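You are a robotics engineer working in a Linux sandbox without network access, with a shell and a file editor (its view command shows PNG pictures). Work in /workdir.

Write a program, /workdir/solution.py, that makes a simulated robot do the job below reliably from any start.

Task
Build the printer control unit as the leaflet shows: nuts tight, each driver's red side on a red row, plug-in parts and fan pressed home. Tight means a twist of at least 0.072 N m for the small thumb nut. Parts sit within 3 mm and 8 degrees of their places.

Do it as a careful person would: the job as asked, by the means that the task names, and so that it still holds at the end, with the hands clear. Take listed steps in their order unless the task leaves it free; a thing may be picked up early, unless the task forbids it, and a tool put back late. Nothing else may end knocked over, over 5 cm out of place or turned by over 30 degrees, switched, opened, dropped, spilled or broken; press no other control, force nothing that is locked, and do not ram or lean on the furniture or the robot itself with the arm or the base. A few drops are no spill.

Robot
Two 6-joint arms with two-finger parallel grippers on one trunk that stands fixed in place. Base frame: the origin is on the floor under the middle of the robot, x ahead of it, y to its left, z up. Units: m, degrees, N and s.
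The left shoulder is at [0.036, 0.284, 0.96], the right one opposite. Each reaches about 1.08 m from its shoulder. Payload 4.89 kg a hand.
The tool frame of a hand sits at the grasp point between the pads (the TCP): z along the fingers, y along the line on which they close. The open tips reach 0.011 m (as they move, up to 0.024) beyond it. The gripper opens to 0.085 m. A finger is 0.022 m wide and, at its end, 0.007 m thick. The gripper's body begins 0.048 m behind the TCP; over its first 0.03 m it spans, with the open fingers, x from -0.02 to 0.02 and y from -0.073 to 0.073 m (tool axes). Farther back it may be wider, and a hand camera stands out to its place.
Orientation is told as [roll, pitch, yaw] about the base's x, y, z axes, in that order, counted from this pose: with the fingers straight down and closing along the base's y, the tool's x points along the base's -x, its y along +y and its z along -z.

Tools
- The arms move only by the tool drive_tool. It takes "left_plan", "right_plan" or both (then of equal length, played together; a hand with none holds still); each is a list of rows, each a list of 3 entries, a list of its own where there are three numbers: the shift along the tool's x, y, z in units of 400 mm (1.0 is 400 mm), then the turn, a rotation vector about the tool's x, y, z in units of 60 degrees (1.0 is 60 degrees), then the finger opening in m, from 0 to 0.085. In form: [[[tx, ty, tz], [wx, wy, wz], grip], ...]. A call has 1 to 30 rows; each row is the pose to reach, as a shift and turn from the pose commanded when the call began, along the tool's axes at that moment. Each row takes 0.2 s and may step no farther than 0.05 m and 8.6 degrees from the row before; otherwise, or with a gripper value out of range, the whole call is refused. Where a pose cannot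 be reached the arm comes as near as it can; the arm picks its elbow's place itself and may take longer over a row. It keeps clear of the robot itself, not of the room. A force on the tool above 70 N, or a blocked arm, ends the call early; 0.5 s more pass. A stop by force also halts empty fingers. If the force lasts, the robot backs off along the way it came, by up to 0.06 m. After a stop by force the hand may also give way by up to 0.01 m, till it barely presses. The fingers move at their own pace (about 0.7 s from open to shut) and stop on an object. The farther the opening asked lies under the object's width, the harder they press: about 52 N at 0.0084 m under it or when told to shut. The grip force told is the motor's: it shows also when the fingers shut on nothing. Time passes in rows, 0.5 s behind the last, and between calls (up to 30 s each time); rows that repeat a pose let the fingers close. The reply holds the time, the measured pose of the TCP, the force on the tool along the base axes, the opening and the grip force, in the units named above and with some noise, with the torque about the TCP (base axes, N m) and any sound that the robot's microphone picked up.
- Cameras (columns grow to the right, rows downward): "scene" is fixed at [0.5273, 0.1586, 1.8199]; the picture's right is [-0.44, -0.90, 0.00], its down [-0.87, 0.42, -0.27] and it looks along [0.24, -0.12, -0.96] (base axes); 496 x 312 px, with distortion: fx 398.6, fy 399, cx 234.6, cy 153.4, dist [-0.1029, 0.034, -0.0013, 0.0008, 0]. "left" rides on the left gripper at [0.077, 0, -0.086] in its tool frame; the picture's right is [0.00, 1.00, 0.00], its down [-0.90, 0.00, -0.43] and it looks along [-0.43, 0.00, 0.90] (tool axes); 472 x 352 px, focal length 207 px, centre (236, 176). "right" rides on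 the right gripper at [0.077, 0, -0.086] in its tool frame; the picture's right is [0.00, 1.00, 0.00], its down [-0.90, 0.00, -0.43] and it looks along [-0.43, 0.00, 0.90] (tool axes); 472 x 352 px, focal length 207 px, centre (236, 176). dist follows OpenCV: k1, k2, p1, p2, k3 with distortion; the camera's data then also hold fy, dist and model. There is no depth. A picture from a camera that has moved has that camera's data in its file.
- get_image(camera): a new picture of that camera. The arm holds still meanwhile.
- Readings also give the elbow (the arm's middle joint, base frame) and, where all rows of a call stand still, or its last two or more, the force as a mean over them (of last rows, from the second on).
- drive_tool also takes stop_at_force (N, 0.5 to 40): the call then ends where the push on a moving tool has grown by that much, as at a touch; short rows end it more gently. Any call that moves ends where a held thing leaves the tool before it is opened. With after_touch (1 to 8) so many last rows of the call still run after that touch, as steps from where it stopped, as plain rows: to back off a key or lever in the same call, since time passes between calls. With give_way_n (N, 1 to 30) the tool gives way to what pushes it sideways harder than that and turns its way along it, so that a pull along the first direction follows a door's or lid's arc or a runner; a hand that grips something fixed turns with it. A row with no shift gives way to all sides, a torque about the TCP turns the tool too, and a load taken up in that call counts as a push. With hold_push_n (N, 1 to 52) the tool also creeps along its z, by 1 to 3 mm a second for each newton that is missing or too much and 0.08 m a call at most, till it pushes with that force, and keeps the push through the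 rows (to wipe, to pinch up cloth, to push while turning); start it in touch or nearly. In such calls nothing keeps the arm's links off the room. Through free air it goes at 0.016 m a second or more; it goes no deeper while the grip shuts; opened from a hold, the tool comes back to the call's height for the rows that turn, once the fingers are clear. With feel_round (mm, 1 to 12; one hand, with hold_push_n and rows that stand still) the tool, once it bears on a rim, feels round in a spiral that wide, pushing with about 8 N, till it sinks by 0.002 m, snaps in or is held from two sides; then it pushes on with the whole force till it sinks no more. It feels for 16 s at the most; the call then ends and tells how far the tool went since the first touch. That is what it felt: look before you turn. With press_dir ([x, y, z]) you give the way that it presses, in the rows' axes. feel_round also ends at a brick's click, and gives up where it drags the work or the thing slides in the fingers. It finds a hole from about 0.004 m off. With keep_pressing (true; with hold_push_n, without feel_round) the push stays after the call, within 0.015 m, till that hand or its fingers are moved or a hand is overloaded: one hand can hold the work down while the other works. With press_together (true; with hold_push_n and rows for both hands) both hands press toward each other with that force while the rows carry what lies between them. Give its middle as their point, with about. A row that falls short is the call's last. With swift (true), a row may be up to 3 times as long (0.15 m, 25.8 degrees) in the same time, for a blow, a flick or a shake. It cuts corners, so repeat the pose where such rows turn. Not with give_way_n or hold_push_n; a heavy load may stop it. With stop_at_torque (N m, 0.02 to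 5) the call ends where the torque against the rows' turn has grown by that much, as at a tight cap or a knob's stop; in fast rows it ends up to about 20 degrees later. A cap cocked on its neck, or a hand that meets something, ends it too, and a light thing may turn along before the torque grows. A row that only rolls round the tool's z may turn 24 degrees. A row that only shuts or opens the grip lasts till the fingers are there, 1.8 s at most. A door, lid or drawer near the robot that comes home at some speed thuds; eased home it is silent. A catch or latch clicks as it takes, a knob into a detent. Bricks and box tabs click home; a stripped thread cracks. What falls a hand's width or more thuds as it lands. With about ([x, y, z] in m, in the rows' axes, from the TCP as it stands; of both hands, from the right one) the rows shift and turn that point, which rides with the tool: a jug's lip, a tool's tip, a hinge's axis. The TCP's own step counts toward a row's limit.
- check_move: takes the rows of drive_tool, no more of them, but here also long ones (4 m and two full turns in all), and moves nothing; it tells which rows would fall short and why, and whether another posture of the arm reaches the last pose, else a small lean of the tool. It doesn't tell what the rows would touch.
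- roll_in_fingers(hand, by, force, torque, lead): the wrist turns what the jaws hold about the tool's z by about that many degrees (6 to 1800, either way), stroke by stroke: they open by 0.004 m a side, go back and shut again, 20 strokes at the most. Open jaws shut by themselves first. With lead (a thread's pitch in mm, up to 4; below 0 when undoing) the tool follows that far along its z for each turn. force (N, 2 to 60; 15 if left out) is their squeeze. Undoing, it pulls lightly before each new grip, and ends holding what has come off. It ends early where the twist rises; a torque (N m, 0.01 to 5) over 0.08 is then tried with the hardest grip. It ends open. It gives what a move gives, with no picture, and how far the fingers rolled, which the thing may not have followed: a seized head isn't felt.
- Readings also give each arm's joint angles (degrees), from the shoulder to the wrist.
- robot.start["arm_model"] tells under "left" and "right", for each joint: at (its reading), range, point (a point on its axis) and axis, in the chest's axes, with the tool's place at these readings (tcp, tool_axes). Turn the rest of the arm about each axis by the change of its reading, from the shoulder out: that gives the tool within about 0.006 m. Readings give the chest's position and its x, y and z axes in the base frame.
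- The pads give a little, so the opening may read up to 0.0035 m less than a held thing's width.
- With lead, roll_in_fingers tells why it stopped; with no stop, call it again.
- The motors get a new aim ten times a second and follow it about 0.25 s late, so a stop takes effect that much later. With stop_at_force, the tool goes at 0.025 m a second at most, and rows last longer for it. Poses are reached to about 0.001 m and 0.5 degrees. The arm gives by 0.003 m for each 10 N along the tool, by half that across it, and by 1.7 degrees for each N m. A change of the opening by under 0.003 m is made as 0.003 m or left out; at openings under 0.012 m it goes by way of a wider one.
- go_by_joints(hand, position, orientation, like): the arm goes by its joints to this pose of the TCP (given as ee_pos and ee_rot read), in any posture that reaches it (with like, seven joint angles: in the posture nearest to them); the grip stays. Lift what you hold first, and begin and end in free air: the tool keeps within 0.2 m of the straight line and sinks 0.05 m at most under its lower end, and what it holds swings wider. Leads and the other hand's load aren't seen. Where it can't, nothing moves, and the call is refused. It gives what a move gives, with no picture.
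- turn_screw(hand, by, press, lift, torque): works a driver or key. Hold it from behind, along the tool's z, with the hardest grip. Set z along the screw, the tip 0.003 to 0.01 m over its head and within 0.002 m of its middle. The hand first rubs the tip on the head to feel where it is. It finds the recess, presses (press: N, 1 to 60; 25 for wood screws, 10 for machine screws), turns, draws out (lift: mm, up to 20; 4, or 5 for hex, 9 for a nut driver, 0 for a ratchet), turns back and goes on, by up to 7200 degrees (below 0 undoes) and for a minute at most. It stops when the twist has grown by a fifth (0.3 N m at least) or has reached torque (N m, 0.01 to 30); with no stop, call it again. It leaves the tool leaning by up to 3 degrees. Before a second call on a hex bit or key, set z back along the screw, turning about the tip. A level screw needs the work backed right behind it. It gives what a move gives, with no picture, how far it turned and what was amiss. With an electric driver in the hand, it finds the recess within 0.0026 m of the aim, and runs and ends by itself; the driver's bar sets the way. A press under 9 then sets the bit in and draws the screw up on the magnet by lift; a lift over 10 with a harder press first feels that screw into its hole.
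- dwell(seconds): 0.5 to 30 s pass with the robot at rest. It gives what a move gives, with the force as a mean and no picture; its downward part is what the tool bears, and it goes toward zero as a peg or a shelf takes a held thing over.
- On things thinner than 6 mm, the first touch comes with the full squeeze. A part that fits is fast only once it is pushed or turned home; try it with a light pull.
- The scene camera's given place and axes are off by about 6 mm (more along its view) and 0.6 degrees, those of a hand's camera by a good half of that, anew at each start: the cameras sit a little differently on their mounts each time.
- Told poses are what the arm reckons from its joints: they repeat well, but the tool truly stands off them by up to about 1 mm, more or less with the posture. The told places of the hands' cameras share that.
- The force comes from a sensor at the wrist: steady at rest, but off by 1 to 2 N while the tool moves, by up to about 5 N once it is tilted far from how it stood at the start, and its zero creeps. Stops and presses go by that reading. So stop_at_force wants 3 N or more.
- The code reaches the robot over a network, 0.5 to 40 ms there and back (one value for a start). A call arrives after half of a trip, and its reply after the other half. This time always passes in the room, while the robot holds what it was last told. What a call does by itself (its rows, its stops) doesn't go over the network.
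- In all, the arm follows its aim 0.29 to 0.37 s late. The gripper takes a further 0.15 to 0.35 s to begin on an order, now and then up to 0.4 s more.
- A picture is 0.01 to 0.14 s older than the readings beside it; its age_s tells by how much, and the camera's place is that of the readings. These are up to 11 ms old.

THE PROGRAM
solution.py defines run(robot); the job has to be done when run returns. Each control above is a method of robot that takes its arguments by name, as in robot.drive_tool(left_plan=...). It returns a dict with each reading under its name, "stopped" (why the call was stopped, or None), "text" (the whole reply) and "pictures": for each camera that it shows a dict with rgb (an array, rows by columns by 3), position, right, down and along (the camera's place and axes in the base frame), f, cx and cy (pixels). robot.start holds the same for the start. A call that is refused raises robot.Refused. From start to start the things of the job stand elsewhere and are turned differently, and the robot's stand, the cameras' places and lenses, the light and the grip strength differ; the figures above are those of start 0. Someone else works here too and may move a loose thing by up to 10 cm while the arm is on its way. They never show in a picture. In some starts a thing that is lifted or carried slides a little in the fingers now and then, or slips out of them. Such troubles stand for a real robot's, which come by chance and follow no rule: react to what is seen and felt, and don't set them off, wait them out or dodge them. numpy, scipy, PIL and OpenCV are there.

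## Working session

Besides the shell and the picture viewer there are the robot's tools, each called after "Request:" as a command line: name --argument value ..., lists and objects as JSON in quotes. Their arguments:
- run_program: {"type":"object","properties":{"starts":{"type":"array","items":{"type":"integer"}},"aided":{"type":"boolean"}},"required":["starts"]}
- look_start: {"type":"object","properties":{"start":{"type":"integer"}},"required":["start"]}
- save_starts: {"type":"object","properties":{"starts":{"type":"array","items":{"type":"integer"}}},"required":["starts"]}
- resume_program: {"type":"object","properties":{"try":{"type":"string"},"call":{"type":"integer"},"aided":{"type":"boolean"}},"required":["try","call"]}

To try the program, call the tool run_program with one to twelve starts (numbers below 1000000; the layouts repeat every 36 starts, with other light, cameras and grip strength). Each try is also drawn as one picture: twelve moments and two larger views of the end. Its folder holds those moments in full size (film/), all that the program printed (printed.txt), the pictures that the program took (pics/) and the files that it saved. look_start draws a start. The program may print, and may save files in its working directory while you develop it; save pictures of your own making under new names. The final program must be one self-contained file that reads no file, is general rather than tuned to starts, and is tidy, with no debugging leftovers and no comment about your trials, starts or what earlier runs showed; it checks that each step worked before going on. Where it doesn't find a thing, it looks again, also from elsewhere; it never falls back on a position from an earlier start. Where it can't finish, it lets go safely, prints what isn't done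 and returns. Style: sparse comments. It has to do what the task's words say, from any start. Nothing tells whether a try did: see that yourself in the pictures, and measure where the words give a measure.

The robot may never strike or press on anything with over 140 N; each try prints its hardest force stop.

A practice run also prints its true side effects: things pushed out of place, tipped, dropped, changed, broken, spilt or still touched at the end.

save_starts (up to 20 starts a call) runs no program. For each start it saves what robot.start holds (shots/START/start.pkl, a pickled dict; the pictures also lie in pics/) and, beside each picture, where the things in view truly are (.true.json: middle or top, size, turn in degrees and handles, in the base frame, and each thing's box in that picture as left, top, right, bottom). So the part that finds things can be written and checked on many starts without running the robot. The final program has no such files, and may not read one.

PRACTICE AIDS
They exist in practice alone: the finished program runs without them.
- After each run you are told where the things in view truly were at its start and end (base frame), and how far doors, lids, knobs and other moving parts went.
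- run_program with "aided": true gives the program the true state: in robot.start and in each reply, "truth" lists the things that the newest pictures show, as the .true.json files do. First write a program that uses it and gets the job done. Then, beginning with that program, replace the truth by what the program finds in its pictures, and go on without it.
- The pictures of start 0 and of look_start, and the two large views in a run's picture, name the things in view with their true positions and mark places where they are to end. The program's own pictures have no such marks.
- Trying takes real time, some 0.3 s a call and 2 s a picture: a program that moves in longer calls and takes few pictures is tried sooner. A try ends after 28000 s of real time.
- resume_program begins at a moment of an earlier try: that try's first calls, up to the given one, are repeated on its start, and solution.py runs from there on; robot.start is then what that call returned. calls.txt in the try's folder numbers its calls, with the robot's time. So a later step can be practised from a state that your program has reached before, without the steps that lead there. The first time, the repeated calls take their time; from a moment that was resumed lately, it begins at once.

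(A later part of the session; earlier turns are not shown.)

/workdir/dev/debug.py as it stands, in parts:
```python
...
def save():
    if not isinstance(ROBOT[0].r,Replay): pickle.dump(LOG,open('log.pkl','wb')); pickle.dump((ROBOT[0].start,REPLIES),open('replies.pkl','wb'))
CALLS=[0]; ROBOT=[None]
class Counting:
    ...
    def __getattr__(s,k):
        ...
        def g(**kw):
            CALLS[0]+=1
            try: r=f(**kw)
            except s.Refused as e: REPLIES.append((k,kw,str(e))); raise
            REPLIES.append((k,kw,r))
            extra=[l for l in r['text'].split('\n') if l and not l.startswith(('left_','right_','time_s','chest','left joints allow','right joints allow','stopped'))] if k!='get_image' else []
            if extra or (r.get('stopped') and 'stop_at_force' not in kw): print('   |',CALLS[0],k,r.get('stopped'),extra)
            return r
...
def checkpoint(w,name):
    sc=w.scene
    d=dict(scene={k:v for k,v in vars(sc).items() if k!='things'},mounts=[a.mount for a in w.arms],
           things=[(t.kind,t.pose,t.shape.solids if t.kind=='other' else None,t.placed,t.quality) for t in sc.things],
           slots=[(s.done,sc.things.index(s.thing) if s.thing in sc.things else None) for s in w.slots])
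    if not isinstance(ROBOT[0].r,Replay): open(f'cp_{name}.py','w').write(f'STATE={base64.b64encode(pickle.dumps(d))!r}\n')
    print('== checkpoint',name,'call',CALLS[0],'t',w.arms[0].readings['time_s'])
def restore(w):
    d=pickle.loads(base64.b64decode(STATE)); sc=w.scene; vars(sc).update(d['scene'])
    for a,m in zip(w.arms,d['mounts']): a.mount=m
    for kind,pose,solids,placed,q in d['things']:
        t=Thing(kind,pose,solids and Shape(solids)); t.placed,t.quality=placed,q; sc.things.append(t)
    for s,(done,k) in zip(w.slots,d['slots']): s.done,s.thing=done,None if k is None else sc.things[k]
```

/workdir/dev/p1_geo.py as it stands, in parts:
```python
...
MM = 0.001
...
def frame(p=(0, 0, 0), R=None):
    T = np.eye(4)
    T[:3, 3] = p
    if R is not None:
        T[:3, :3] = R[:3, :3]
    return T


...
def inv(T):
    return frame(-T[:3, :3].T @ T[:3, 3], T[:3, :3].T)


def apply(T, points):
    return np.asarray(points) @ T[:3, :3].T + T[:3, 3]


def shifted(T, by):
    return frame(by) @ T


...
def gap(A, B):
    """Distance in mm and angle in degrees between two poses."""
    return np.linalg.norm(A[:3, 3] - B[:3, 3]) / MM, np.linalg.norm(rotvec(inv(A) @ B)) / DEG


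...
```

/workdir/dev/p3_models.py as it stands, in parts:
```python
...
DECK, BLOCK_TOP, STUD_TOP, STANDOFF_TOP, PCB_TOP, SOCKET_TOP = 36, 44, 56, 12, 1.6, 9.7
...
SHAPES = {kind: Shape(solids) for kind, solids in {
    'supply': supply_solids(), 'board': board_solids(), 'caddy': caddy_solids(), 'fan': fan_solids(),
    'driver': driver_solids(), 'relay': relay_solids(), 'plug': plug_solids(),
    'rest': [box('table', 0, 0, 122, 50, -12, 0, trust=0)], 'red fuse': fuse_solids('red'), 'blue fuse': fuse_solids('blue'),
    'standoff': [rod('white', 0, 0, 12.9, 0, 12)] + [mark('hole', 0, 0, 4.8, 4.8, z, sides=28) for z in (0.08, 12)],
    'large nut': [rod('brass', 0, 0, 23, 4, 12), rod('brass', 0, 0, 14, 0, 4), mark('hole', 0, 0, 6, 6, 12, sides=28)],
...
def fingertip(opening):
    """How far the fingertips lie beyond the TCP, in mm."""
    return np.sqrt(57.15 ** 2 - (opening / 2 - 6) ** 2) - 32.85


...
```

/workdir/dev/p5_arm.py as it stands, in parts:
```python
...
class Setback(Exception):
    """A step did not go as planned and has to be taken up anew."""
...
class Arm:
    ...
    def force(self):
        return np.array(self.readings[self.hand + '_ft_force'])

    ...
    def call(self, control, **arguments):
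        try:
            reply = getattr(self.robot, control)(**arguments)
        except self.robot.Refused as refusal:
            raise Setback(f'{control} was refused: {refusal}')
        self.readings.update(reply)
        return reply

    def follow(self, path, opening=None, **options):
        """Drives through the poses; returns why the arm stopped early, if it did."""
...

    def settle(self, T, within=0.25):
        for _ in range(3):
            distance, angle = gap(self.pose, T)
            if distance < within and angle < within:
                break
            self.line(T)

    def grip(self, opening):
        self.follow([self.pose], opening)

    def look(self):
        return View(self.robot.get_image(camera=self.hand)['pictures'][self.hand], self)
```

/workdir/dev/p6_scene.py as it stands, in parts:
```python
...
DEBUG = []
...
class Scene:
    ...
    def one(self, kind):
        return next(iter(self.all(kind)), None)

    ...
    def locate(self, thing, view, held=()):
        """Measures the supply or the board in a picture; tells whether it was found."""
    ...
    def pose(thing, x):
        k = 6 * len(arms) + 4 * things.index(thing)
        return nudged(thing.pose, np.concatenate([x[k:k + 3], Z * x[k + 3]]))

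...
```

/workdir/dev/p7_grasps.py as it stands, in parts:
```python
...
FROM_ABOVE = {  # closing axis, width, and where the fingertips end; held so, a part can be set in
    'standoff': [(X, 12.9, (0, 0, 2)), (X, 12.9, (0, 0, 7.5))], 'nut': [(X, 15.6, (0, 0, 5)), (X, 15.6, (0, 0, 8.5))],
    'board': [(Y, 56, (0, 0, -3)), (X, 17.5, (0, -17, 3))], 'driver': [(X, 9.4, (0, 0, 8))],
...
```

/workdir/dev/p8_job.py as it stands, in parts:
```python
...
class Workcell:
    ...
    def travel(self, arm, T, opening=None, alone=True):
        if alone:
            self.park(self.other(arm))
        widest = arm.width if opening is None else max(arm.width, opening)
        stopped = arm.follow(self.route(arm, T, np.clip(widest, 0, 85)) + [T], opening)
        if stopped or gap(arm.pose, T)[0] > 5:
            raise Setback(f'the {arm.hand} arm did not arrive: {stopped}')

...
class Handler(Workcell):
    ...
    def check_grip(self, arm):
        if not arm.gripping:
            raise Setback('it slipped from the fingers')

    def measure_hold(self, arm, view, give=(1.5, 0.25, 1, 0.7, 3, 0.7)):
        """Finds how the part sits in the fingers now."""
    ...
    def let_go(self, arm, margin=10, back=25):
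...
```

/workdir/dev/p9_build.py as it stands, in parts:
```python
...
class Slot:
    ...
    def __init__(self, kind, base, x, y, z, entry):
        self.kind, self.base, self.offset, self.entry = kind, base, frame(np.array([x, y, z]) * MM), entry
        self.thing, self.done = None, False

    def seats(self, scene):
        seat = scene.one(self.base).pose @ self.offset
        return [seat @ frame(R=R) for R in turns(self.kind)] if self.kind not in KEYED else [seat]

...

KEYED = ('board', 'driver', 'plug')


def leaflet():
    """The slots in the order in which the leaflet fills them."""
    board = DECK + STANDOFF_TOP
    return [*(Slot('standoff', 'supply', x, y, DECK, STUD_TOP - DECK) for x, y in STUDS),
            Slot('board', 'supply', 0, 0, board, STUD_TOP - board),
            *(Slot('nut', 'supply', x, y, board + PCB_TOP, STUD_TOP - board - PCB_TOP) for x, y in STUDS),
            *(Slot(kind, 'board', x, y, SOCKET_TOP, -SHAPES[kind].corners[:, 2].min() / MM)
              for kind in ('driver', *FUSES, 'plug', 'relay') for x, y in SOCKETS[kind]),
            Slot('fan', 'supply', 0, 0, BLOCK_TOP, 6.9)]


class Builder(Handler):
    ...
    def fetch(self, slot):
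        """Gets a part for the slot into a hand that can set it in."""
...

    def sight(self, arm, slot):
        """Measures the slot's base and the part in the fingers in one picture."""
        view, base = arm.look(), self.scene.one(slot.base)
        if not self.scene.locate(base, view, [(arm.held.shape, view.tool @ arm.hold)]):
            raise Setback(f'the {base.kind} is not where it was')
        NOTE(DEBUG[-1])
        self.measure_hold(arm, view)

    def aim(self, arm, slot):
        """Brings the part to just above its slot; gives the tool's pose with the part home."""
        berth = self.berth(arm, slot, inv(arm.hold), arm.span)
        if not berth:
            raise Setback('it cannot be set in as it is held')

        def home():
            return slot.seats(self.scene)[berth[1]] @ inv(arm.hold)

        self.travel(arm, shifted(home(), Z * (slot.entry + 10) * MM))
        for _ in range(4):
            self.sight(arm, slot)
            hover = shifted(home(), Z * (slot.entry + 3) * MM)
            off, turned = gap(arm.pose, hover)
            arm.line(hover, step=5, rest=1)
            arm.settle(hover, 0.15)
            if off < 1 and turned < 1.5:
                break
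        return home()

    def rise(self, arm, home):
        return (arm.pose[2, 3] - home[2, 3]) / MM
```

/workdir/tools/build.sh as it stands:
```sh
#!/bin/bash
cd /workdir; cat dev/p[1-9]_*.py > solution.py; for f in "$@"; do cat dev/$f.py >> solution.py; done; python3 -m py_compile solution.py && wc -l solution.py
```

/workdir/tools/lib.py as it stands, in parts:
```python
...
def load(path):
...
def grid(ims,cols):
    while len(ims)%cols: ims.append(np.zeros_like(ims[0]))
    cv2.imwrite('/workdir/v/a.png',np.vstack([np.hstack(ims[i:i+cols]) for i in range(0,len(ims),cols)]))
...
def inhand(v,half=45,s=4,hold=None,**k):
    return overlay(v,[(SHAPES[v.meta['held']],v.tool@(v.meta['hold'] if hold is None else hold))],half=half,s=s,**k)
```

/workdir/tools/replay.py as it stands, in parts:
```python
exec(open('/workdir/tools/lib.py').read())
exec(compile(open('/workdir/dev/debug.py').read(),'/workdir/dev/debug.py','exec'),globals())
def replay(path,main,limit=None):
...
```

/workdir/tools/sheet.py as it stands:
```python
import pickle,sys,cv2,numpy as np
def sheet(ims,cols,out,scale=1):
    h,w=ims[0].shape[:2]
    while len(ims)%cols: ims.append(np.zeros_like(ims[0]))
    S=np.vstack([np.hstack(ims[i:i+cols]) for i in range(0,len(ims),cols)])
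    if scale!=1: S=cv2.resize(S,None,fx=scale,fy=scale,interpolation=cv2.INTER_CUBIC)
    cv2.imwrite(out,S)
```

Request:
run_program --starts '[0,2,3,7]' --aided true

```text
start 0: the program ran to its end; ended at 291 s after 180 calls; force stops 0; side effects: none; picture: runs/013_start0/film.png
truly, at the start (base frame, m): power supply middle [0.857, 0.002, 0.758], turned -92.0 degrees; printer mainboard middle [0.909, -0.286, 0.747], turned -98.0 degrees; nylon standoff middle [0.657, 0.149, 0.736], turned 104.0 degrees; nylon standoff middle [0.763, -0.062, 0.736], turned 57.0 degrees; nylon standoff middle [0.704, 0.369, 0.736], turned -164.0 degrees; small thumb nut middle [0.829, -0.179, 0.736], turned -139.0 degrees; small thumb nut middle [0.692, -0.389, 0.736], turned -155.0 degrees; small thumb nut middle [0.681, -0.074, 0.736], turned 68.0 degrees; small thumb nut middle [0.738, -0.351, 0.736], turned 165.0 degrees; stepper driver middle [0.769, 0.164, 0.737], turned 17.0 degrees; stepper driver middle [0.946, 0.193, 0.737], turned 2.0 degrees; stepper driver middle [0.89, -0.147, 0.737], turned 105.0 degrees; stepper driver middle [0.774, 0.337, 0.737], turned -6.0 degrees; red fuse middle [0.859, 0.165, 0.737], turned 103.0 degrees; blue fuse middle [0.781, 0.23, 0.732], turned 89.0 degrees; yellow relay middle [0.77, 0.275, 0.737], turned -99.0 degrees
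truly, at the end (base frame, m): power supply middle [0.799, 0.002, 0.758], turned -91.0 degrees; printer mainboard middle [0.799, 0.003, 0.783], turned -91.0 degrees; nylon standoff middle [0.817, -0.077, 0.772], turned 59.0 degrees; nylon standoff middle [0.778, -0.077, 0.772], turned 118.0 degrees; nylon standoff middle [0.782, 0.082, 0.772], turned 180.0 degrees; small thumb nut middle [0.829, -0.179, 0.736], turned -139.0 degrees; small thumb nut middle [0.681, -0.074, 0.736], turned 68.0 degrees; stepper driver middle [0.769, 0.164, 0.737], turned 17.0 degrees; stepper driver middle [0.946, 0.193, 0.737], turned 2.0 degrees; stepper driver middle [0.89, -0.147, 0.737], turned 105.0 degrees; stepper driver middle [0.774, 0.337, 0.737], turned -6.0 degrees; red fuse middle [0.859, 0.165, 0.737], turned 103.0 degrees; blue fuse middle [0.781, 0.23, 0.732], turned 89.0 degrees; yellow relay middle [0.77, 0.275, 0.737], turned -99.0 degrees; green terminal plug middle [0.778, -0.152, 0.736], turned -87.0 degrees; green terminal plug middle [0.812, 0.459, 0.736], turned 156.0 degrees
2.2] w 12.8 lateral [0.73 0.32] t 6.7
descent standoff set lowest False touched False early -0.6 [ 0.2 -0.1  0.5]
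grip width 12.8 of 12.9
('locate', 'supply', 0.7732336679680001, 152.83590860994985, (0.5619716680756506, 0.35773016870485486))
hold standoff 23 q [0.6, 0.45] moved [ 0.3  -0.09  0.2 ] [-0.1 -0.1 -0. ]
('locate', 'supply', 0.8015092670524232, 160.65574043118642, (0.3199320209502943, 0.028382643191583304))
hold standoff 24 q [0.64, 0.55] moved [-0.08 -0.09  0.11] [-0.1  0.1 -0. ]
('locate', 'supply', 0.7837919985590289, 155.59888974141768, (0.11150171969487642, 0.01567091153950495))
hold standoff 25 q [0.64, 0.62] moved [-0.04 -0.09  0.09] [-0.1  0.3 -0. ]
   | 131 drive_tool stopped in row 3 (left hand): it sank and bears again, or is held from two sides; the commanded pose is now the measured one ['the left tool went since the first touch: [0.0005, 0.0017, -0.0196]']
  feel standoff (0, -2) rise -0.0 F [1.  0.3 2.4] w 12.8 lateral [-0.04 -0.83] t 5.0
descent standoff set lowest False touched False early -0.5 [-0.2 -0.2  0.2]
grip width 12.8 of 12.9
('locate', 'supply', 0.7424846192971859, 144.2359329196534, (0.3597679570039183, 0.08690274851340857))
hold standoff 27 q [0.54, 0.55] moved [ 0.32 -0.05  0.11] [ 0.   0.5 -0. ]
('locate', 'supply', 0.7822968440610046, 149.121259084003, (0.19076286150315647, 0.023970190815033744))
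hold standoff 28 q [0.53, 0.22] moved [ 0.03 -0.04  0.04] [ 0.   0.3 -0. ]
   | 153 drive_tool stopped in row 3 (left hand): it sank and bears again, or is held from two sides; the commanded pose is now the measured one ['the left tool went since the first touch: [-0.0002, 0.0, -0.0187]']
  feel standoff (0, 0) rise 0.2 F [-0.4  0.1  1.2] w 12.8 lateral [0.53 0.31] t 3.3
descent board set lowest False touched False early 0.2 [0.4 0.5 3.1]
grip width 16.8 of 17.5
('locate', 'supply', 0.8564086190064454, 129.37437485054866, (0.6560495456877068, 0.11160429236300497))
hold board 30 q [0.71] moved [0.3  0.01 0.24] [-0.1  0.1 -0.1]
('locate', 'supply', 0.8484608090835658, 132.98129141884783, (0.20074786835656702, 0.05385803672700139))
hold board 31 q [0.7] moved [-0.   -0.   -0.01] [-0. -0. -0.]
   | 176 drive_tool stopped in row 3 (right hand): it sank and bears again, or is held from two sides; the commanded pose is now the measured one ['the right tool went since the first touch: [0.0003, 0.0018, -0.0001]']
  feel board (0, 0) rise 0.1 F [-0.6  0.5  1.7] w 17.2 lateral [-0.33  1.48] t 6.0
== checkpoint board call 178 t 289.6

start 2: the program ran to its end; ended at 293 s after 170 calls; force stops 0; side effects: none; picture: runs/013_start2/film.png
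truly, at the start (base frame, m): power supply middle [0.867, 0.002, 0.758], turned -90.0 degrees; printer mainboard middle [0.807, -0.275, 0.747], turned -77.0 degrees; nylon standoff middle [0.947, 0.13, 0.736], turned 87.0 degrees; nylon standoff middle [0.689, 0.316, 0.736], turned 1.0 degrees; nylon standoff middle [0.762, 0.126, 0.736], turned 41.0 degrees; nylon standoff middle [0.672, 0.252, 0.736], turned -17.0 degrees; small thumb nut middle [0.817, -0.144, 0.736], turned 144.0 degrees; small thumb nut middle [0.667, -0.266, 0.736], turned -122.0 degrees; small thumb nut middle [0.731, 0.174, 0.736], turned -80.0 degrees; small thumb nut middle [0.673, -0.192, 0.736], turned 112.0 degrees; stepper driver middle [0.743, 0.385, 0.737], turned -102.0 degrees; stepper driver middle [0.712, 0.011, 0.737], turned -94.0 degrees; stepper driver middle [0.841, 0.391, 0.737], turned -158.0 degrees; stepper driver middle [0.72, 0.225, 0.737], turned -89.0 degrees; red fuse middle [0.923, 0.23, 0.732], turned 88.0 degrees; blue fuse middle [0.668, 0.195, 0.732], turned 95.0 degrees
truly, at the end (base frame, m): power supply middle [0.838, -0.01, 0.758], turned -89.0 degrees; printer mainboard middle [0.838, -0.01, 0.783], turned -89.0 degrees; nylon standoff middle [0.859, -0.089, 0.772], turned 61.0 degrees; nylon standoff middle [0.82, -0.09, 0.772], turned -128.0 degrees; small thumb nut middle [0.88, -0.195, 0.736], turned 145.0 degrees; small thumb nut middle [0.667, -0.266, 0.736], turned -122.0 degrees; small thumb nut middle [0.731, 0.174, 0.736], turned -80.0 degrees; small thumb nut middle [0.673, -0.192, 0.736], turned 112.0 degrees; stepper driver middle [0.743, 0.385, 0.737], turned -102.0 degrees; stepper driver middle [0.712, 0.011, 0.737], turned -94.0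 degrees; stepper driver middle [0.841, 0.391, 0.737], turned -158.0 degrees; stepper driver middle [0.72, 0.225, 0.737], turned -89.0 degrees; red fuse middle [0.923, 0.23, 0.732], turned 88.0 degrees; blue fuse middle [0.668, 0.195, 0.732], turned 95.0 degrees; yellow relay middle [0.738, 0.339, 0.737], turned 27.0 degrees; green terminal plug middle [0.728, 0.27, 0.736], turned 79.0 degrees
held from two sides; the commanded pose is now the measured one ['the left tool went since the first touch: [-0.0001, 0.0, -0.0182]']
  feel standoff (1.2, 0) rise -0.1 F [-0.2 -0.1  1.3] w 12.8 lateral [0.55 0.24] t 3.2
descent standoff set lowest False touched False early -0.2 [ 0.5  0.8 -0.6]
grip width 12.8 of 12.9
('locate', 'supply', 0.7583733187804415, 107.9820085652122, (0.20789811004514555, 0.12977088613958362))
hold standoff 23 q [0.45, 0.18] moved [ 0.   -0.02  0.15] [ 0. -0. -0.]
('locate', 'supply', 0.7995376929318848, 109.82965524512768, (0.0703570259441859, 0.03056939169188408))
hold standoff 24 q [0.5, 0.16] moved [-0.1  -0.02  0.13] [-0. -0. -0.]
   | 120 drive_tool stopped in row 3 (right hand): it sank and bears again, or is held from two sides; the commanded pose is now the measured one ['the right tool went since the first touch: [-0.0007, 0.0004, -0.0186]']
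  feel standoff (0, -2) rise -0.4 F [-0.3 -0.2 -0.3] w 12.8 lateral [ 0.44 -0.48] t 4.5
descent standoff set lowest False touched False early 0.2 [-0.1 -0.2 -0.1]
grip width 12.8 of 12.9
('locate', 'supply', 0.7360091981147675, 117.26000084852008, (0.4698318516775938, 0.4804109009377833))
hold standoff 26 q [0.84, 0.21] moved [-0.14 -0.07  0.15] [-0.   0.2 -0. ]
('locate', 'supply', 0.7103880904039555, 115.3514695545581, (0.2174386082499084, 0.0337167911142795))
hold standoff 27 q [0.86, 0.17] moved [-0.14 -0.06  0.17] [-0.   0.2 -0. ]
   | 143 drive_tool stopped in row 3 (left hand): it sank and bears again, or is held from two sides; the commanded pose is now the measured one ['the left tool went since the first touch: [0.0011, -0.0006, 0.0]']
  feel standoff (0, 0) rise -0.8 F [-0.1  0.1  0.9] w 12.8 lateral [-1.58 -0.03] t 7.4
descent board set lowest False touched False early -0.2 [ 0.   0.2 -0.1]
grip width 56.0 of 56.0
('locate', 'supply', 0.7445972723943948, 99.67934707190118, (0.6902165642704642, 0.511552990609655))
hold board 29 q [0.75] moved [0.19 0.02 0.07] [ 0.1  0.  -0.1]
('locate', 'supply', 0.7671268650811114, 105.00618739243112, (0.11475940482054846, 0.031880324789434644))
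hold board 30 q [0.74] moved [-0.    0.01 -0.  ] [ 0. -0. -0.]
   | 166 drive_tool stopped in row 3 (right hand): it sank and bears again, or is held from two sides; the commanded pose is now the measured one ['the right tool went since the first touch: [-0.0006, -0.0017, 0.0]']
  feel board (0, 0) rise 0.1 F [ 0.2 -0.6 -0.4] w 56.0 lateral [1.06 0.15] t 6.5
== checkpoint board call 168 t 291.5

start 3: the program ran to its end; ended at 323 s after 184 calls; force stops 0; side effects: none; picture: runs/013_start3/film.png
truly, at the start (base frame, m): power supply middle [0.883, -0.022, 0.758], turned -88.0 degrees; printer mainboard middle [0.878, -0.257, 0.747], turned -62.0 degrees; nylon standoff middle [0.768, 0.221, 0.736], turned 90.0 degrees; nylon standoff middle [0.785, -0.062, 0.736], turned 40.0 degrees; nylon standoff middle [0.939, 0.13, 0.736], turned -81.0 degrees; nylon standoff middle [0.893, 0.442, 0.736], turned 146.0 degrees; small thumb nut middle [0.731, -0.212, 0.736], turned 114.0 degrees; small thumb nut middle [0.691, -0.208, 0.736], turned -88.0 degrees; small thumb nut middle [0.746, -0.309, 0.736], turned 141.0 degrees; small thumb nut middle [0.77, -0.26, 0.736], turned 49.0 degrees; stepper driver middle [0.845, 0.408, 0.737], turned 152.0 degrees; stepper driver middle [0.929, 0.356, 0.737], turned -160.0 degrees; stepper driver middle [0.717, 0.244, 0.737], turned 174.0 degrees; stepper driver middle [0.795, 0.186, 0.737], turned -162.0 degrees; red fuse middle [0.717, 0.369, 0.732], turned 173.0 degrees; blue fuse middle [0.733, 0.171, 0.732], turned 167.0 degrees
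truly, at the end (base frame, m): power supply middle [0.797, -0.01, 0.758], turned -87.0 degrees; printer mainboard middle [0.796, -0.009, 0.783], turned -87.0 degrees; nylon standoff middle [0.781, -0.09, 0.772], turned 21.0 degrees; nylon standoff middle [0.819, -0.088, 0.772], turned -115.0 degrees; small thumb nut middle [0.731, -0.212, 0.736], turned 114.0 degrees; small thumb nut middle [0.691, -0.208, 0.736], turned -88.0 degrees; small thumb nut middle [0.746, -0.309, 0.736], turned 141.0 degrees; small thumb nut middle [0.77, -0.26, 0.736], turned 49.0 degrees; stepper driver middle [0.845, 0.408, 0.737], turned 152.0 degrees; stepper driver middle [0.929, 0.356, 0.737], turned -160.0 degrees; stepper driver middle [0.717, 0.244, 0.737], turned 174.0 degrees; stepper driver middle [0.795, 0.186, 0.737], turned -162.0 degrees; red fuse middle [0.717, 0.369, 0.732], turned 173.0 degrees; blue fuse middle [0.733, 0.171, 0.732], turned 167.0 degrees; yellow relay middle [0.707, 0.171, 0.737], turned 113.0 degrees; green terminal plug middle [0.872, 0.335, 0.741], turned 32.0 degrees
1 F [0.7 0.1 1.8] w 12.8 lateral [0.09 0.11] t 8.0
descent standoff set lowest False touched False early -0.7 [0.4 0.1 0.8]
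grip width 12.8 of 12.9
('locate', 'supply', 0.754298520395485, 150.69749796884037, (0.47019138323220144, 0.026827743728231657))
hold standoff 23 q [0.69, 0.58] moved [ 0.13 -0.1   0.13] [-0.   0.3  0. ]
('locate', 'supply', 0.7968968908496451, 154.82058449238664, (0.29623610461474403, 0.03324564198842852))
hold standoff 24 q [0.73, 0.72] moved [ 0.02 -0.06  0.14] [-0.   0.4  0. ]
('locate', 'supply', 0.797403012801424, 154.28197745912507, (0.2940058024669742, 0.02622082884211974))
hold standoff 25 q [0.75, 0.75] moved [-0.08 -0.05  0.11] [-0.   0.4  0. ]
   | 135 drive_tool stopped in row 3 (left hand): it sank and bears again, or is held from two sides; the commanded pose is now the measured one ['the left tool went since the first touch: [0.0014, 0.0013, -0.0197]']
  feel standoff (0, -2) rise -0.6 F [0.1 0.5 1.8] w 12.8 lateral [-0.6  -0.44] t 4.5
descent standoff set lowest False touched False early 0.2 [-0.2  0.6  0.1]
grip width 12.8 of 12.9
('locate', 'supply', 0.7496242017608812, 122.38427643135697, (0.44426109541945275, 0.0749855889220614))
hold standoff 27 q [0.55, 0.53] moved [0.07 0.09 0.11] [0.  0.2 0. ]
('locate', 'supply', 0.7563517258313445, 122.7335885402702, (0.08713481386137362, 0.09111788341934914))
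hold standoff 28 q [0.62, 0.62] moved [0.06 0.07 0.09] [0.  0.4 0. ]
   | 157 drive_tool stopped in row 3 (left hand): it sank and bears again, or is held from two sides; the commanded pose is now the measured one ['the left tool went since the first touch: [-0.0015, 0.0004, 0.0]']
  feel standoff (0, 0) rise -0.0 F [ 0.4 -1.   0.6] w 12.8 lateral [ 1.45 -0.52] t 6.8
descent board set lowest False touched False early -0.7 [-0.2  0.   0.9]
grip width 56.0 of 56.0
('locate', 'supply', 0.6551675459859899, 87.97504557692284, (1.6622586574501645, 0.15506161146664424))
hold board 30 q [0.7] moved [-0.03 -0.16  0.03] [0.2 0.1 0.1]
('locate', 'supply', 0.6715778863423383, 90.0784800937398, (0.11106639946516063, 0.06295084121624399))
hold board 31 q [0.72] moved [-0.   -0.01 -0.02] [ 0.1 -0.   0. ]
   | 180 drive_tool stopped in row 3 (right hand): it sank and bears again, or is held from two sides; the commanded pose is now the measured one ['the right tool went since the first touch: [0.0011, 0.0011, 0.0]']
  feel board (0, 0) rise 0.2 F [-0.7 -0.2  0.5] w 56.0 lateral [-1.15 -1.29] t 9.2
== checkpoint board call 182 t 321.3

start 7: the program ran to its end; ended at 296 s after 167 calls; force stops 0; side effects: none; picture: runs/013_start7/film.png
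truly, at the start (base frame, m): power supply middle [0.888, 0.026, 0.758], turned -85.0 degrees; printer mainboard middle [0.851, -0.236, 0.747], turned -101.0 degrees; nylon standoff middle [0.74, 0.241, 0.736], turned 19.0 degrees; nylon standoff middle [0.675, 0.338, 0.736], turned 111.0 degrees; nylon standoff middle [0.675, 0.468, 0.736], turned -149.0 degrees; nylon standoff middle [0.754, 0.369, 0.736], turned 88.0 degrees; small thumb nut middle [0.754, -0.155, 0.736], turned 68.0 degrees; small thumb nut middle [0.673, -0.329, 0.736], turned -131.0 degrees; small thumb nut middle [0.671, -0.177, 0.736], turned -95.0 degrees; small thumb nut middle [0.817, -0.113, 0.736], turned 12.0 degrees; stepper driver middle [0.805, 0.444, 0.737], turned -19.0 degrees; stepper driver middle [0.934, 0.435, 0.737], turned -91.0 degrees; stepper driver middle [0.678, 0.149, 0.737], turned -60.0 degrees; stepper driver middle [0.777, 0.515, 0.737], turned 107.0 degrees; red fuse middle [0.711, 0.158, 0.732], turned 153.0 degrees; blue fuse middle [0.679, 0.39, 0.732], turned 160.0 degrees
truly, at the end (base frame, m): power supply middle [0.722, 0.01, 0.758], turned -84.0 degrees; printer mainboard middle [0.722, 0.011, 0.783], turned -85.0 degrees; nylon standoff middle [0.733, 0.091, 0.772], turned 12.0 degrees; nylon standoff middle [0.749, -0.066, 0.772], turned 111.0 degrees; nylon standoff middle [0.712, -0.07, 0.772], turned 152.0 degrees; nylon standoff middle [0.696, 0.087, 0.772], turned 135.0 degrees; small thumb nut middle [0.754, -0.155, 0.736], turned 68.0 degrees; small thumb nut middle [0.671, -0.177, 0.736], turned -95.0 degrees; small thumb nut middle [0.817, -0.113, 0.736], turned 12.0 degrees; stepper driver middle [0.805, 0.444, 0.737], turned -19.0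 degrees; stepper driver middle [0.934, 0.435, 0.737], turned -91.0 degrees; stepper driver middle [0.678, 0.149, 0.737], turned -60.0 degrees; stepper driver middle [0.777, 0.515, 0.737], turned 107.0 degrees; red fuse middle [0.711, 0.158, 0.732], turned 153.0 degrees; blue fuse middle [0.679, 0.39, 0.732], turned 160.0 degrees; yellow relay middle [0.949, 0.187, 0.737], turned -40.0 degrees
  0.01 -0.06] [0.  0.1 0. ]
   | 95 drive_tool stopped in row 3 (left hand): it sank and bears again, or is held from two sides; the commanded pose is now the measured one ['the left tool went since the first touch: [0.0025, -0.0009, -0.0001]']
  feel standoff (1.2, 0) rise -1.2 F [ 0.4 -0.8  0.9] w 13.0 lateral [-2.2   0.11] t 8.6
descent standoff set lowest False touched False early -0.3 [-0.8  0.8  0.1]
grip width 13.0 of 12.9
('locate', 'supply', 0.636369482918159, 125.11955981481181, (2.609459669992255, 0.31447128003054053))
hold standoff 23 q [0.38, 0.07] moved [ 0.28 -0.02  0.1 ] [-0.   0.1 -0. ]
('locate', 'supply', 0.660681682037321, 130.39295076708143, (0.1173238909571279, 0.05995599241647213))
hold standoff 24 q [0.45, 0.48] moved [ 0.15 -0.03  0.12] [-0.   0.3 -0. ]
   | 118 drive_tool stopped in row 3 (left hand): it sank and bears again, or is held from two sides; the commanded pose is now the measured one ['the left tool went since the first touch: [0.0001, 0.0021, -0.0197]']
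  feel standoff (0, -2) rise -0.1 F [-1.   1.5  2.2] w 13.0 lateral [ 0.87 -0.05] t 5.6
descent standoff set lowest False touched False early 0.1 [-0.8  0.5  0.4]
grip width 13.3 of 12.9
('locate', 'supply', 0.6721864487441149, 121.89811175108322, (0.7559846985004839, 0.4634759981238509))
hold standoff 26 q [0.56, 0.12] moved [-0.27 -0.01 -0.  ] [-0.   0.2 -0. ]
('locate', 'supply', 0.6996255741604357, 113.58317756844227, (0.4315347973180918, 0.0226516660055485))
hold standoff 27 q [0.53, 0.48] moved [-0.26  0.03 -0.13] [ 0.  0. -0.]
   | 140 drive_tool stopped in row 3 (left hand): it sank and bears again, or is held from two sides; the commanded pose is now the measured one ['the left tool went since the first touch: [-0.0009, 0.0002, -0.0002]']
  feel standoff (0, 0) rise -0.3 F [-1.6  0.3  1.4] w 13.0 lateral [-0.35  0.03] t 7.7
descent board set lowest False touched False early -0.2 [-0.2  0.   0.3]
grip width 56.2 of 56.0
('locate', 'supply', 0.5988537726939334, 79.4384909835234, (0.756825769815611, 0.23600328801303627))
hold board 29 q [0.65] moved [-0.11 -0.02  0.42] [ 0.1  0.2 -0. ]
('locate', 'supply', 0.6058450270073549, 85.27077229417469, (0.12340735695638202, 0.018538544550841005))
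hold board 30 q [0.66] moved [ 0.02 -0.03 -0.  ] [0. 0. 0.]
   | 163 drive_tool None ['the right tool went since the first touch: [-0.0014, -0.0001, -0.0008]']
  feel board (0, 0) rise -0.4 F [ 2.2 -3.7  6.7] w 56.2 lateral [0.09 1.07] t 17.6
== checkpoint board call 165 t 294.7
```

```bash
cd /workdir; python3 - <<'EOF'
p='dev/debug.py'; s=open(p).read()
s=s.replace("LOG=[];","""NOTES=[]
def NOTE(*a):
    line=' '.join(map(str,a)); NOTES.append(f'[{CALLS[0]}] '+line)
    if isinstance(ROBOT[0].r,Replay) and TALK[0]: print(NOTES[-1])
TALK=[0]
LOG=[];""")
s=s.replace("pickle.dump((ROBOT[0].start,REPLIES),open('replies.pkl','wb'))","pickle.dump((ROBOT[0].start,REPLIES),open('replies.pkl','wb')); open('notes.txt','w').write('\\n'.join(NOTES)+'\\n')")
s=s.replace("print('   |',CALLS[0],k,r.get('stopped'),extra)","NOTE('   |',k,(r.get('stopped') or '').replace('; the commanded pose is now the measured one',''),extra)")
s=s.replace("    print('== checkpoint'","    NOTE('== checkpoint'")
open(p,'w').write(s)
EOF
cat > dev/g4.py <<'EOF'
def state(w,arm,home,tag): NOTE('  ',tag,'rise %.1f'%w.rise(arm,home),'F',arm.force.round(1),'T',arm.readings[arm.hand+'_wrist_torque'],'w %.1f'%arm.width,'lateral',((arm.pose[:3,3]-home[:3,3])[:2]/MM).round(2),'roll',arm.readings[arm.hand+'_joint angles'][6],'t',arm.readings['time_s'])
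def run(robot):
    robot=Counting(robot); w=Builder(robot); restore(w)
    try:
        for i,slot in enumerate(w.slots[5:7]):
            arm=w.fetch(slot); home=w.aim(arm,slot); top=shifted(home,Z*(slot.entry+1.5)*MM)
            for off in ([(0,0),(0.7,0),(-0.7,0),(0,0.7),(0,-0.7),(1.5,0),(0,1.5),(0,0)] if i==0 else [(1.5,0)]):
                arm.line(shifted(top,np.array([*off,0])*MM),step=5,rest=1)
                arm.line(shifted(arm.pose,-Z*8*MM),step=2,stop_at_force=5); state(w,arm,home,f'touch {off}')
            if i==1:
                arm.follow([arm.pose]*3,hold_push_n=8,feel_round=2); state(w,arm,home,'felt')
            arm.look()
            for k in range(3):
                r=arm.call('roll_in_fingers',hand=arm.hand,by=[720,1800,1800][k],force=15,torque=0.12,lead=0.7); state(w,arm,home,'rolled'); arm.opening=arm.width
                arm.look()
            t=w.let_go(arm,8,30); t.placed=True; t.pose=slot.seats(w.scene)[0]; arm.look()
    except Exception: traceback.print_exc()
    finally: save()
EOF
cp runs/013_start0/cp_board.py dev/cp.py; tools/build.sh debug cp g4; sed -n 176,182p runs/013_start0/calls.txt | cut -c1-200
```

```text
1806 solution.py
176 286.9 s drive_tool
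177 288.1 s drive_tool
178 289.6 s drive_tool
179 291.4 s drive_tool
180 291.4 s get_image
```

Request:
resume_program --try "013_start0" --call 178 --aided true

```text
start 0: the program ran to its end; ended at 712 s after 90 calls; force stops 0; side effects: none; picture: runs/014_start0/film.png
truly, at the start (base frame, m): power supply middle [0.857, 0.002, 0.758], turned -92.0 degrees; printer mainboard middle [0.909, -0.286, 0.747], turned -98.0 degrees; nylon standoff middle [0.657, 0.149, 0.736], turned 104.0 degrees; nylon standoff middle [0.763, -0.062, 0.736], turned 57.0 degrees; nylon standoff middle [0.704, 0.369, 0.736], turned -164.0 degrees; small thumb nut middle [0.829, -0.179, 0.736], turned -139.0 degrees; small thumb nut middle [0.692, -0.389, 0.736], turned -155.0 degrees; small thumb nut middle [0.681, -0.074, 0.736], turned 68.0 degrees; small thumb nut middle [0.738, -0.351, 0.736], turned 165.0 degrees; stepper driver middle [0.769, 0.164, 0.737], turned 17.0 degrees; stepper driver middle [0.946, 0.193, 0.737], turned 2.0 degrees; stepper driver middle [0.89, -0.147, 0.737], turned 105.0 degrees; stepper driver middle [0.774, 0.337, 0.737], turned -6.0 degrees; red fuse middle [0.859, 0.165, 0.737], turned 103.0 degrees; blue fuse middle [0.781, 0.23, 0.732], turned 89.0 degrees; yellow relay middle [0.77, 0.275, 0.737], turned -99.0 degrees
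truly, at the end (base frame, m): power supply middle [0.8, 0.003, 0.758], turned -91.0 degrees; printer mainboard middle [0.801, 0.003, 0.783], turned -91.0 degrees; nylon standoff middle [0.779, -0.076, 0.772], turned 117.0 degrees; nylon standoff middle [0.822, 0.081, 0.772], turned 86.0 degrees; nylon standoff middle [0.783, 0.083, 0.772], turned 180.0 degrees; small thumb nut middle [0.783, 0.082, 0.786], turned -105.0 degrees; small thumb nut middle [0.692, -0.389, 0.736], turned -155.0 degrees; small thumb nut middle [0.821, 0.081, 0.785], turned 54.0 degrees; small thumb nut middle [0.738, -0.351, 0.736], turned 165.0 degrees; stepper driver middle [0.769, 0.164, 0.737], turned 17.0 degrees; stepper driver middle [0.946, 0.193, 0.737], turned 2.0 degrees; stepper driver middle [0.89, -0.147, 0.737], turned 105.0 degrees; stepper driver middle [0.774, 0.337, 0.737], turned -6.0 degrees; red fuse middle [0.859, 0.165, 0.737], turned 103.0 degrees; blue fuse middle [0.781, 0.23, 0.732], turned 89.0 degrees; yellow relay middle [0.77, 0.275, 0.737], turned -99.0 degrees
```

```bash
cd /workdir; d=$(ls -d runs/* | tail -1); echo $d; grep -v "locate\|^\[[0-9]*\] hold" $d/notes.txt | cut -c1-420
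```

```text
runs/014_start0
[5] descent nut set lowest False touched False early 0.1 [-0.8  0.4  0.7]
[6] grip width 15.9 of 15.6
[30]    touch (0, 0) rise 4.1 F [-0.6  0.7  0.7] T [-0.07, -0.06, 0.02] w 15.9 lateral [-0.36 -0.22] roll -2.5 t 324.4
[32]    touch (0.7, 0) rise 4.1 F [-0.5  0.4  1.5] T [0.0, -0.06, 0.02] w 15.9 lateral [ 0.44 -0.22] roll -2.7 t 326.8
[34]    touch (-0.7, 0) rise 4.1 F [-0.1 -0.3  1.2] T [-0.01, -0.07, -0.01] w 15.9 lateral [-0.76 -0.02] roll -3.1 t 329.6
[36]    touch (0, 0.7) rise 3.9 F [-0.5 -0.5  0.9] T [0.04, -0.11, 0.02] w 15.9 lateral [0.74 0.88] roll -2.7 t 332.3
[38]    touch (0, -0.7) rise 4.1 F [-2.1 -0.2 -0.7] T [0.05, -0.01, 0.0] w 15.9 lateral [-0.16  0.18] roll -2.6 t 335.1
[40]    touch (1.5, 0) rise 5.4 F [-0.5  0.5 -1. ] T [0.06, -0.01, 0.0] w 15.6 lateral [1.44 0.18] roll -3.3 t 337.5
[42]    touch (0, 1.5) rise 5.4 F [-0.9 -1.3 -0.4] T [0.13, -0.02, 0.0] w 15.6 lateral [0.64 0.48] roll -2.6 t 340.3
[44]    touch (0, 0) rise 5.2 F [-0.4 -0.9  1.3] T [0.17, -0.02, 0.01] w 15.6 lateral [0.14 0.48] roll -2.6 t 342.9
[46]    | roll_in_fingers  ['fingers rolled: 720.0', 'strokes: 6']
[46]    rolled rise 3.8 F [-0.5 -0.3 -0.1] T [0.07, -0.07, -0.01] w 23.2 lateral [0.24 0.68] roll -3.3 t 393.8
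[48]    | roll_in_fingers  ['fingers rolled: 1050.0', 'strokes: 7']
[48]    rolled rise 2.7 F [-0.3 -0.1  0.4] T [0.03, -0.02, -0.01] w 24.4 lateral [-0.06  0.88] roll 146.9 t 458.5
[50]    | roll_in_fingers the twist at the wrist rose to the torque asked for ['fingers rolled: 381.0', 'strokes: 5']
[50]    rolled rise 2.4 F [-0.9  0.3  0.9] T [-0.02, -0.1, -0.01] w 24.4 lateral [-0.06  0.48] roll -3.0 t 503.6
[59] descent nut set lowest False touched False early -0.3 [-0.4 -0.1  1. ]
[60] grip width 15.9 of 15.6
[79]    touch (1.5, 0) rise 3.9 F [-0.1  0.   0.9] T [0.02, -0.01, 0.01] w 15.9 lateral [ 0.84 -0.3 ] roll -4.3 t 537.1
[80]    | drive_tool stopped in row 3 (right hand): it sank and bears again, or is held from two sides ['the right tool went since the first touch: [0.0, 0.0002, -0.0001]']
[80]    felt rise 3.8 F [ 0.1 -0.8  0.8] T [0.03, -0.02, 0.01] w 15.9 lateral [ 0.84 -0.2 ] roll -3.1 t 545.5
[82]    | roll_in_fingers  ['fingers rolled: 720.0', 'strokes: 6']
[82]    rolled rise 2.3 F [-0.4  0.2  0.8] T [-0.02, -0.03, -0.01] w 24.4 lateral [ 0.44 -0.6 ] roll -2.9 t 598.0
[84]    | roll_in_fingers  ['fingers rolled: 1050.0', 'strokes: 7']
[84]    rolled rise 1.8 F [-0.2 -0.4  1.1] T [0.06, -0.01, 0.0] w 24.4 lateral [ 0.34 -0.6 ] roll 147.8 t 664.2
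[86]    | roll_in_fingers the twist at the wrist rose to the torque asked for ['fingers rolled: 407.0', 'strokes: 5']
[86]    rolled rise 1.0 F [-0.3  0.3  0.9] T [-0.04, -0.02, -0.02] w 24.4 lateral [ 0.34 -0.3 ] roll -41.1 t 709.8
```

```bash
cd /workdir; python3 - <<'EOF'
p='dev/p9_build.py'; s=open(p).read()
s=s[:s.index("    def sight(self, arm, slot):")]
s+='''    def sight(self, arm, slot):
        """Measures the slot's base, and the part in the fingers, in one picture."""
        view, base = arm.look(), self.scene.one(slot.base)
        if not self.scene.locate(base, view, [(arm.held.shape, view.tool @ arm.hold)] if arm.held else []):
            raise Setback(f'the {base.kind} is not where it was')
        NOTE(DEBUG[-1])
        if arm.held:
            self.measure_hold(arm, view)
        return view

    def aim(self, arm, slot):
        """Brings the held part to just above its slot."""
        for attempt in range(5):
            berth = self.berth(arm, slot, inv(arm.hold), arm.span)
            if not berth:
                raise Setback('it cannot be set in as it is held')
            slot.turn = berth[1] if attempt == 0 else slot.turn
            hover = shifted(slot.seat(self.scene) @ inv(arm.hold), Z * (slot.entry + 3) * MM)
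            off, turned = gap(arm.pose, hover)
            if attempt == 0 or off > 12 or turned > 8:
                self.travel(arm, shifted(hover, Z * 7 * MM))
            else:
                arm.line(hover, step=5, rest=1)
                arm.settle(hover)
                if off < 1 and turned < 1.5:
                    return
            self.sight(arm, slot)
        raise Setback('it does not keep still in the fingers')

    def rise(self, arm, slot):
        """How many mm the held part stands above its seat."""
        return ((arm.pose @ arm.hold)[2, 3] - slot.seat(self.scene)[2, 3]) / MM

    def insert(self, arm, slot):
        """Lowers the held part into its slot, feeling for the way in where it meets the rim."""
        for radius in (2, 2, 3):
            self.aim(arm, slot)
            arm.line(shifted(slot.seat(self.scene) @ inv(arm.hold), -Z * 1.5 * MM), step=2, rest=1, stop_at_force=5)
            NOTE('touch', slot.kind, 'rise %.1f' % self.rise(arm, slot), arm.force)
            if self.rise(arm, slot) > slot.inside:
                arm.push(slot.force, feel_round=radius)
                NOTE('felt', slot.kind, 'rise %.1f' % self.rise(arm, slot), arm.force, arm.width)
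                self.sight(arm, slot)
                NOTE('seen', 'rise %.1f' % self.rise(arm, slot))
            self.check_grip(arm)
            if self.rise(arm, slot) < slot.inside + 1:
                return
            arm.line(shifted(arm.pose, Z * (slot.entry + 4 - self.rise(arm, slot)) * MM), step=3)
        raise Setback('it does not go in')

    def upright(self, arm, slot, height, opening):
        """The tool straight over a slot, turned much as it is now, with the fingertips so many mm above the seat."""
        point = apply(slot.seat(self.scene), Z * (height + fingertip(opening)) * MM)
        return frame(point, Rotation.align_vectors([-Z], [arm.pose[:3, 2]])[0].as_matrix() @ arm.pose[:3, :3])

    def probe(self, arm, slot):
        """Touches the top of the part in a slot with shut fingers; gives how many mm it stands above its seat."""
        height = SHAPES[slot.kind].corners[:, 2].max() / MM
        T = self.upright(arm, slot, height, 0)
        arm.line(shifted(T, Z * (slot.entry + 6) * MM), step=8)
        arm.grip(0)
        touched = arm.line(shifted(T, -Z * 2.5 * MM), step=3, rest=1, stop_at_force=4)
        NOTE('probe', slot.kind, bool(touched), '%.1f' % ((arm.pose[2, 3] - T[2, 3]) / MM))
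        return (arm.pose[2, 3] - T[2, 3]) / MM if touched else np.inf

    def press_home(self, arm, slot):
        rise = self.probe(arm, slot)
        if rise < slot.inside + 1:
            start = arm.pose[2, 3]
            arm.push(50)
            rise += (arm.pose[2, 3] - start) / MM
            NOTE('pressed', '%.1f' % rise, arm.force)
        arm.line(shifted(arm.pose, Z * 25 * MM), step=10)
        if rise > 1.5:
            raise Setback('it is not home')

    def tighten(self, arm, slot):
        """Turns a nut that sits on its stud down until it is tight."""
        rolled = 0
        for by, lead in ((360, 0.7), (1080, 0.1), (1080, 0.1), (1080, 0.1), (1080, 0.1)):
            reply = arm.call('roll_in_fingers', hand=arm.hand, by=by, force=15, torque=TWIST, lead=lead)
            rolled += reply['fingers rolled']
            arm.opening, arm.held = arm.width, None
            NOTE('rolled', rolled, reply['stopped'])
            if reply['stopped']:
                break
            self.sight(arm, slot)
            arm.settle(self.upright(arm, slot, 8.5, 16))
        else:
            raise Setback('it does not get tight')

    def fill(self, slot):
        arm = self.fetch(slot)
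        self.insert(arm, slot)
        slot.thing = thing = arm.held
        if slot.kind == 'nut':
            self.tighten(arm, slot)
            self.scene.things.append(thing)
            self.probe(arm, slot)
            arm.line(shifted(arm.pose, Z * 25 * MM), step=10)
        else:
            self.let_go(arm, 6, 20)
        thing.pose, thing.placed = slot.seat(self.scene), True
        if slot.force > 10:
            self.press_home(arm, slot)
        slot.done = True
'''
s=s.replace('''        self.thing, self.done = None, False
''','''        self.force, self.inside = (10, 1.5) if base == 'supply' and kind != 'fan' else (45, entry - 3.5)
        if kind == 'nut':
            self.inside = entry - 1
        self.thing, self.turn, self.done = None, 0, False

    def seat(self, scene):
        return self.seats(scene)[self.turn]
''')
s=s.replace("KEYED = ('board', 'driver', 'plug')","KEYED = ('board', 'driver', 'plug')\nTWIST = 0.13")
s=s.replace("STUD_TOP - DECK)","STUD_TOP - DECK - 1.5)").replace("STUD_TOP - board),","STUD_TOP - board - 1.5),").replace("STUD_TOP - board - PCB_TOP)","STUD_TOP - board - PCB_TOP - 0.9)")
open(p,'w').write(s)
p='dev/p5_arm.py'; s=open(p).read()
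s=s.replace('''    def settle(self, T, within=0.25):
        for _ in range(3):
            distance, angle = gap(self.pose, T)
            if distance < within and angle < within:
                break
            self.line(T)
''','''    def settle(self, T):
        for _ in range(3):
            distance, angle = gap(self.pose, T)
            if distance < 0.3 and angle < 0.25:
                break
            self.line(T, step=5)

    def push(self, force, **options):
        """Presses straight down until nothing gives any more."""
        self.follow([self.pose] * (3 if options else 10), hold_push_n=force, press_dir=(-self.pose[2, :3]).tolist(), **options)
''')
open(p,'w').write(s)
p='dev/p7_grasps.py'; s=open(p).read()
s=s.replace("(X, 15.6, (0, 0, 5))","(X, 15.6, (0, 0, 6))")
open(p,'w').write(s)
EOF
python3 - <<'EOF'
import pickle
s,r=pickle.load(open('/workdir/runs/014_start0/replies.pkl','rb'))
print([ {k:v for k,v in x[2].items() if not k.startswith(('left','right','chest','text','truth'))} for x in r if x[0]=='roll_in_fingers'][:3])
print([x[2]['text'] for x in r if x[0]=='roll_in_fingers'][2])
EOF
```

```text
[{'stopped': None, 'time_s': 393.8, 'fingers rolled': 720.0, 'strokes': 6, 'pictures': {}}, {'stopped': None, 'time_s': 458.5, 'fingers rolled': 1050.0, 'strokes': 7, 'pictures': {}}, {'stopped': 'the twist at the wrist rose to the torque asked for', 'time_s': 503.6, 'fingers rolled': 381.0, 'strokes': 5, 'pictures': {}}]
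time_s: 503.6
left_ee_pos: [0.5997, 0.4402, 0.9309]
left_ee_rot: [-0.1, 0.0, 0.1]
left_ft_force: [-0.2, -0.1, 0.7]
left_mean force: [-0.32, 0.04, 0.53]
left_wrist_torque: [0.01, -0.01, 0.01]
left_grip_width: 0.0184
left_grasp_force: 0.1
left_joint angles: [-16.5, 11.9, 0.0, 109.3, 121.1, 89.9, -16.4]
left_elbow: [0.146, 0.438, 1.376]
right_ee_pos: [0.7811, 0.0819, 0.8112]
right_ee_rot: [-0.4, -3.8, 29.1]
right_ft_force: [-0.9, 0.3, 0.9]
right_mean force: [-0.93, 0.25, 0.64]
right_wrist_torque: [-0.02, -0.1, -0.01]
right_grip_width: 0.0244
right_grasp_force: 0.0
right_joint angles: [26.1, 62.4, 0.0, 44.0, 110.2, 90.2, -3.0]
right_elbow: [0.3951, -0.2479, 1.157]
chest position: [-0.0001, 0.0001, 0.9601]
chest axes: [[1.0, 0.0, 0.0], [0.0, 1.0, 0.0], [0.0, 0.0, 1.0]]
fingers rolled: 381.0
strokes: 5
stopped: the twist at the wrist rose to the torque asked for
```

```bash
cd /workdir; grep "hold" runs/014_start0/notes.txt; python3 - <<'EOF'
exec(open('/workdir/tools/lib.py').read())
arms,views,truth=load('/workdir/runs/014_start0/log.pkl')
print([(k,v.meta['held']) for k,v in enumerate(views)])
ims=[inhand(v,half=32,s=5,gain=1.6) for v in views if v.meta['held']]
grid(ims[:12],4)
EOF
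```

```text
[9] hold nut 1 q [0.63, 0.46] moved [-0.08 -0.09 -0.11] [-0.   0.9  0. ]
[14] hold nut 2 q [0.67, 0.47] moved [ 0.04 -0.08 -0.04] [-0.  1.  0.]
[19] hold nut 3 q [0.72, 0.37] moved [ 0.02 -0.05 -0.02] [-0.   0.7 -0. ]
[24] hold nut 4 q [0.7, 0.36] moved [ 0.01 -0.04  0.  ] [-0.   0.5 -0. ]
[63] hold nut 11 q [0.52, 0.47] moved [-0.17  0.04  0.01] [0.  0.5 0. ]
[68] hold nut 12 q [0.58, 0.36] moved [0.1  0.01 0.19] [ 0.   0.9 -0. ]
[73] hold nut 13 q [0.6, 0.32] moved [-0.13  0.02  0.11] [0.  0.6 0. ]
[(0, None), (1, 'nut'), (2, 'nut'), (3, 'nut'), (4, 'nut'), (5, 'nut'), (6, 'nut'), (7, 'nut'), (8, 'nut'), (9, None), (10, None), (11, 'nut'), (12, 'nut'), (13, 'nut'), (14, 'nut'), (15, 'nut'), (16, 'nut'), (17, 'nut'), (18, None)]
```

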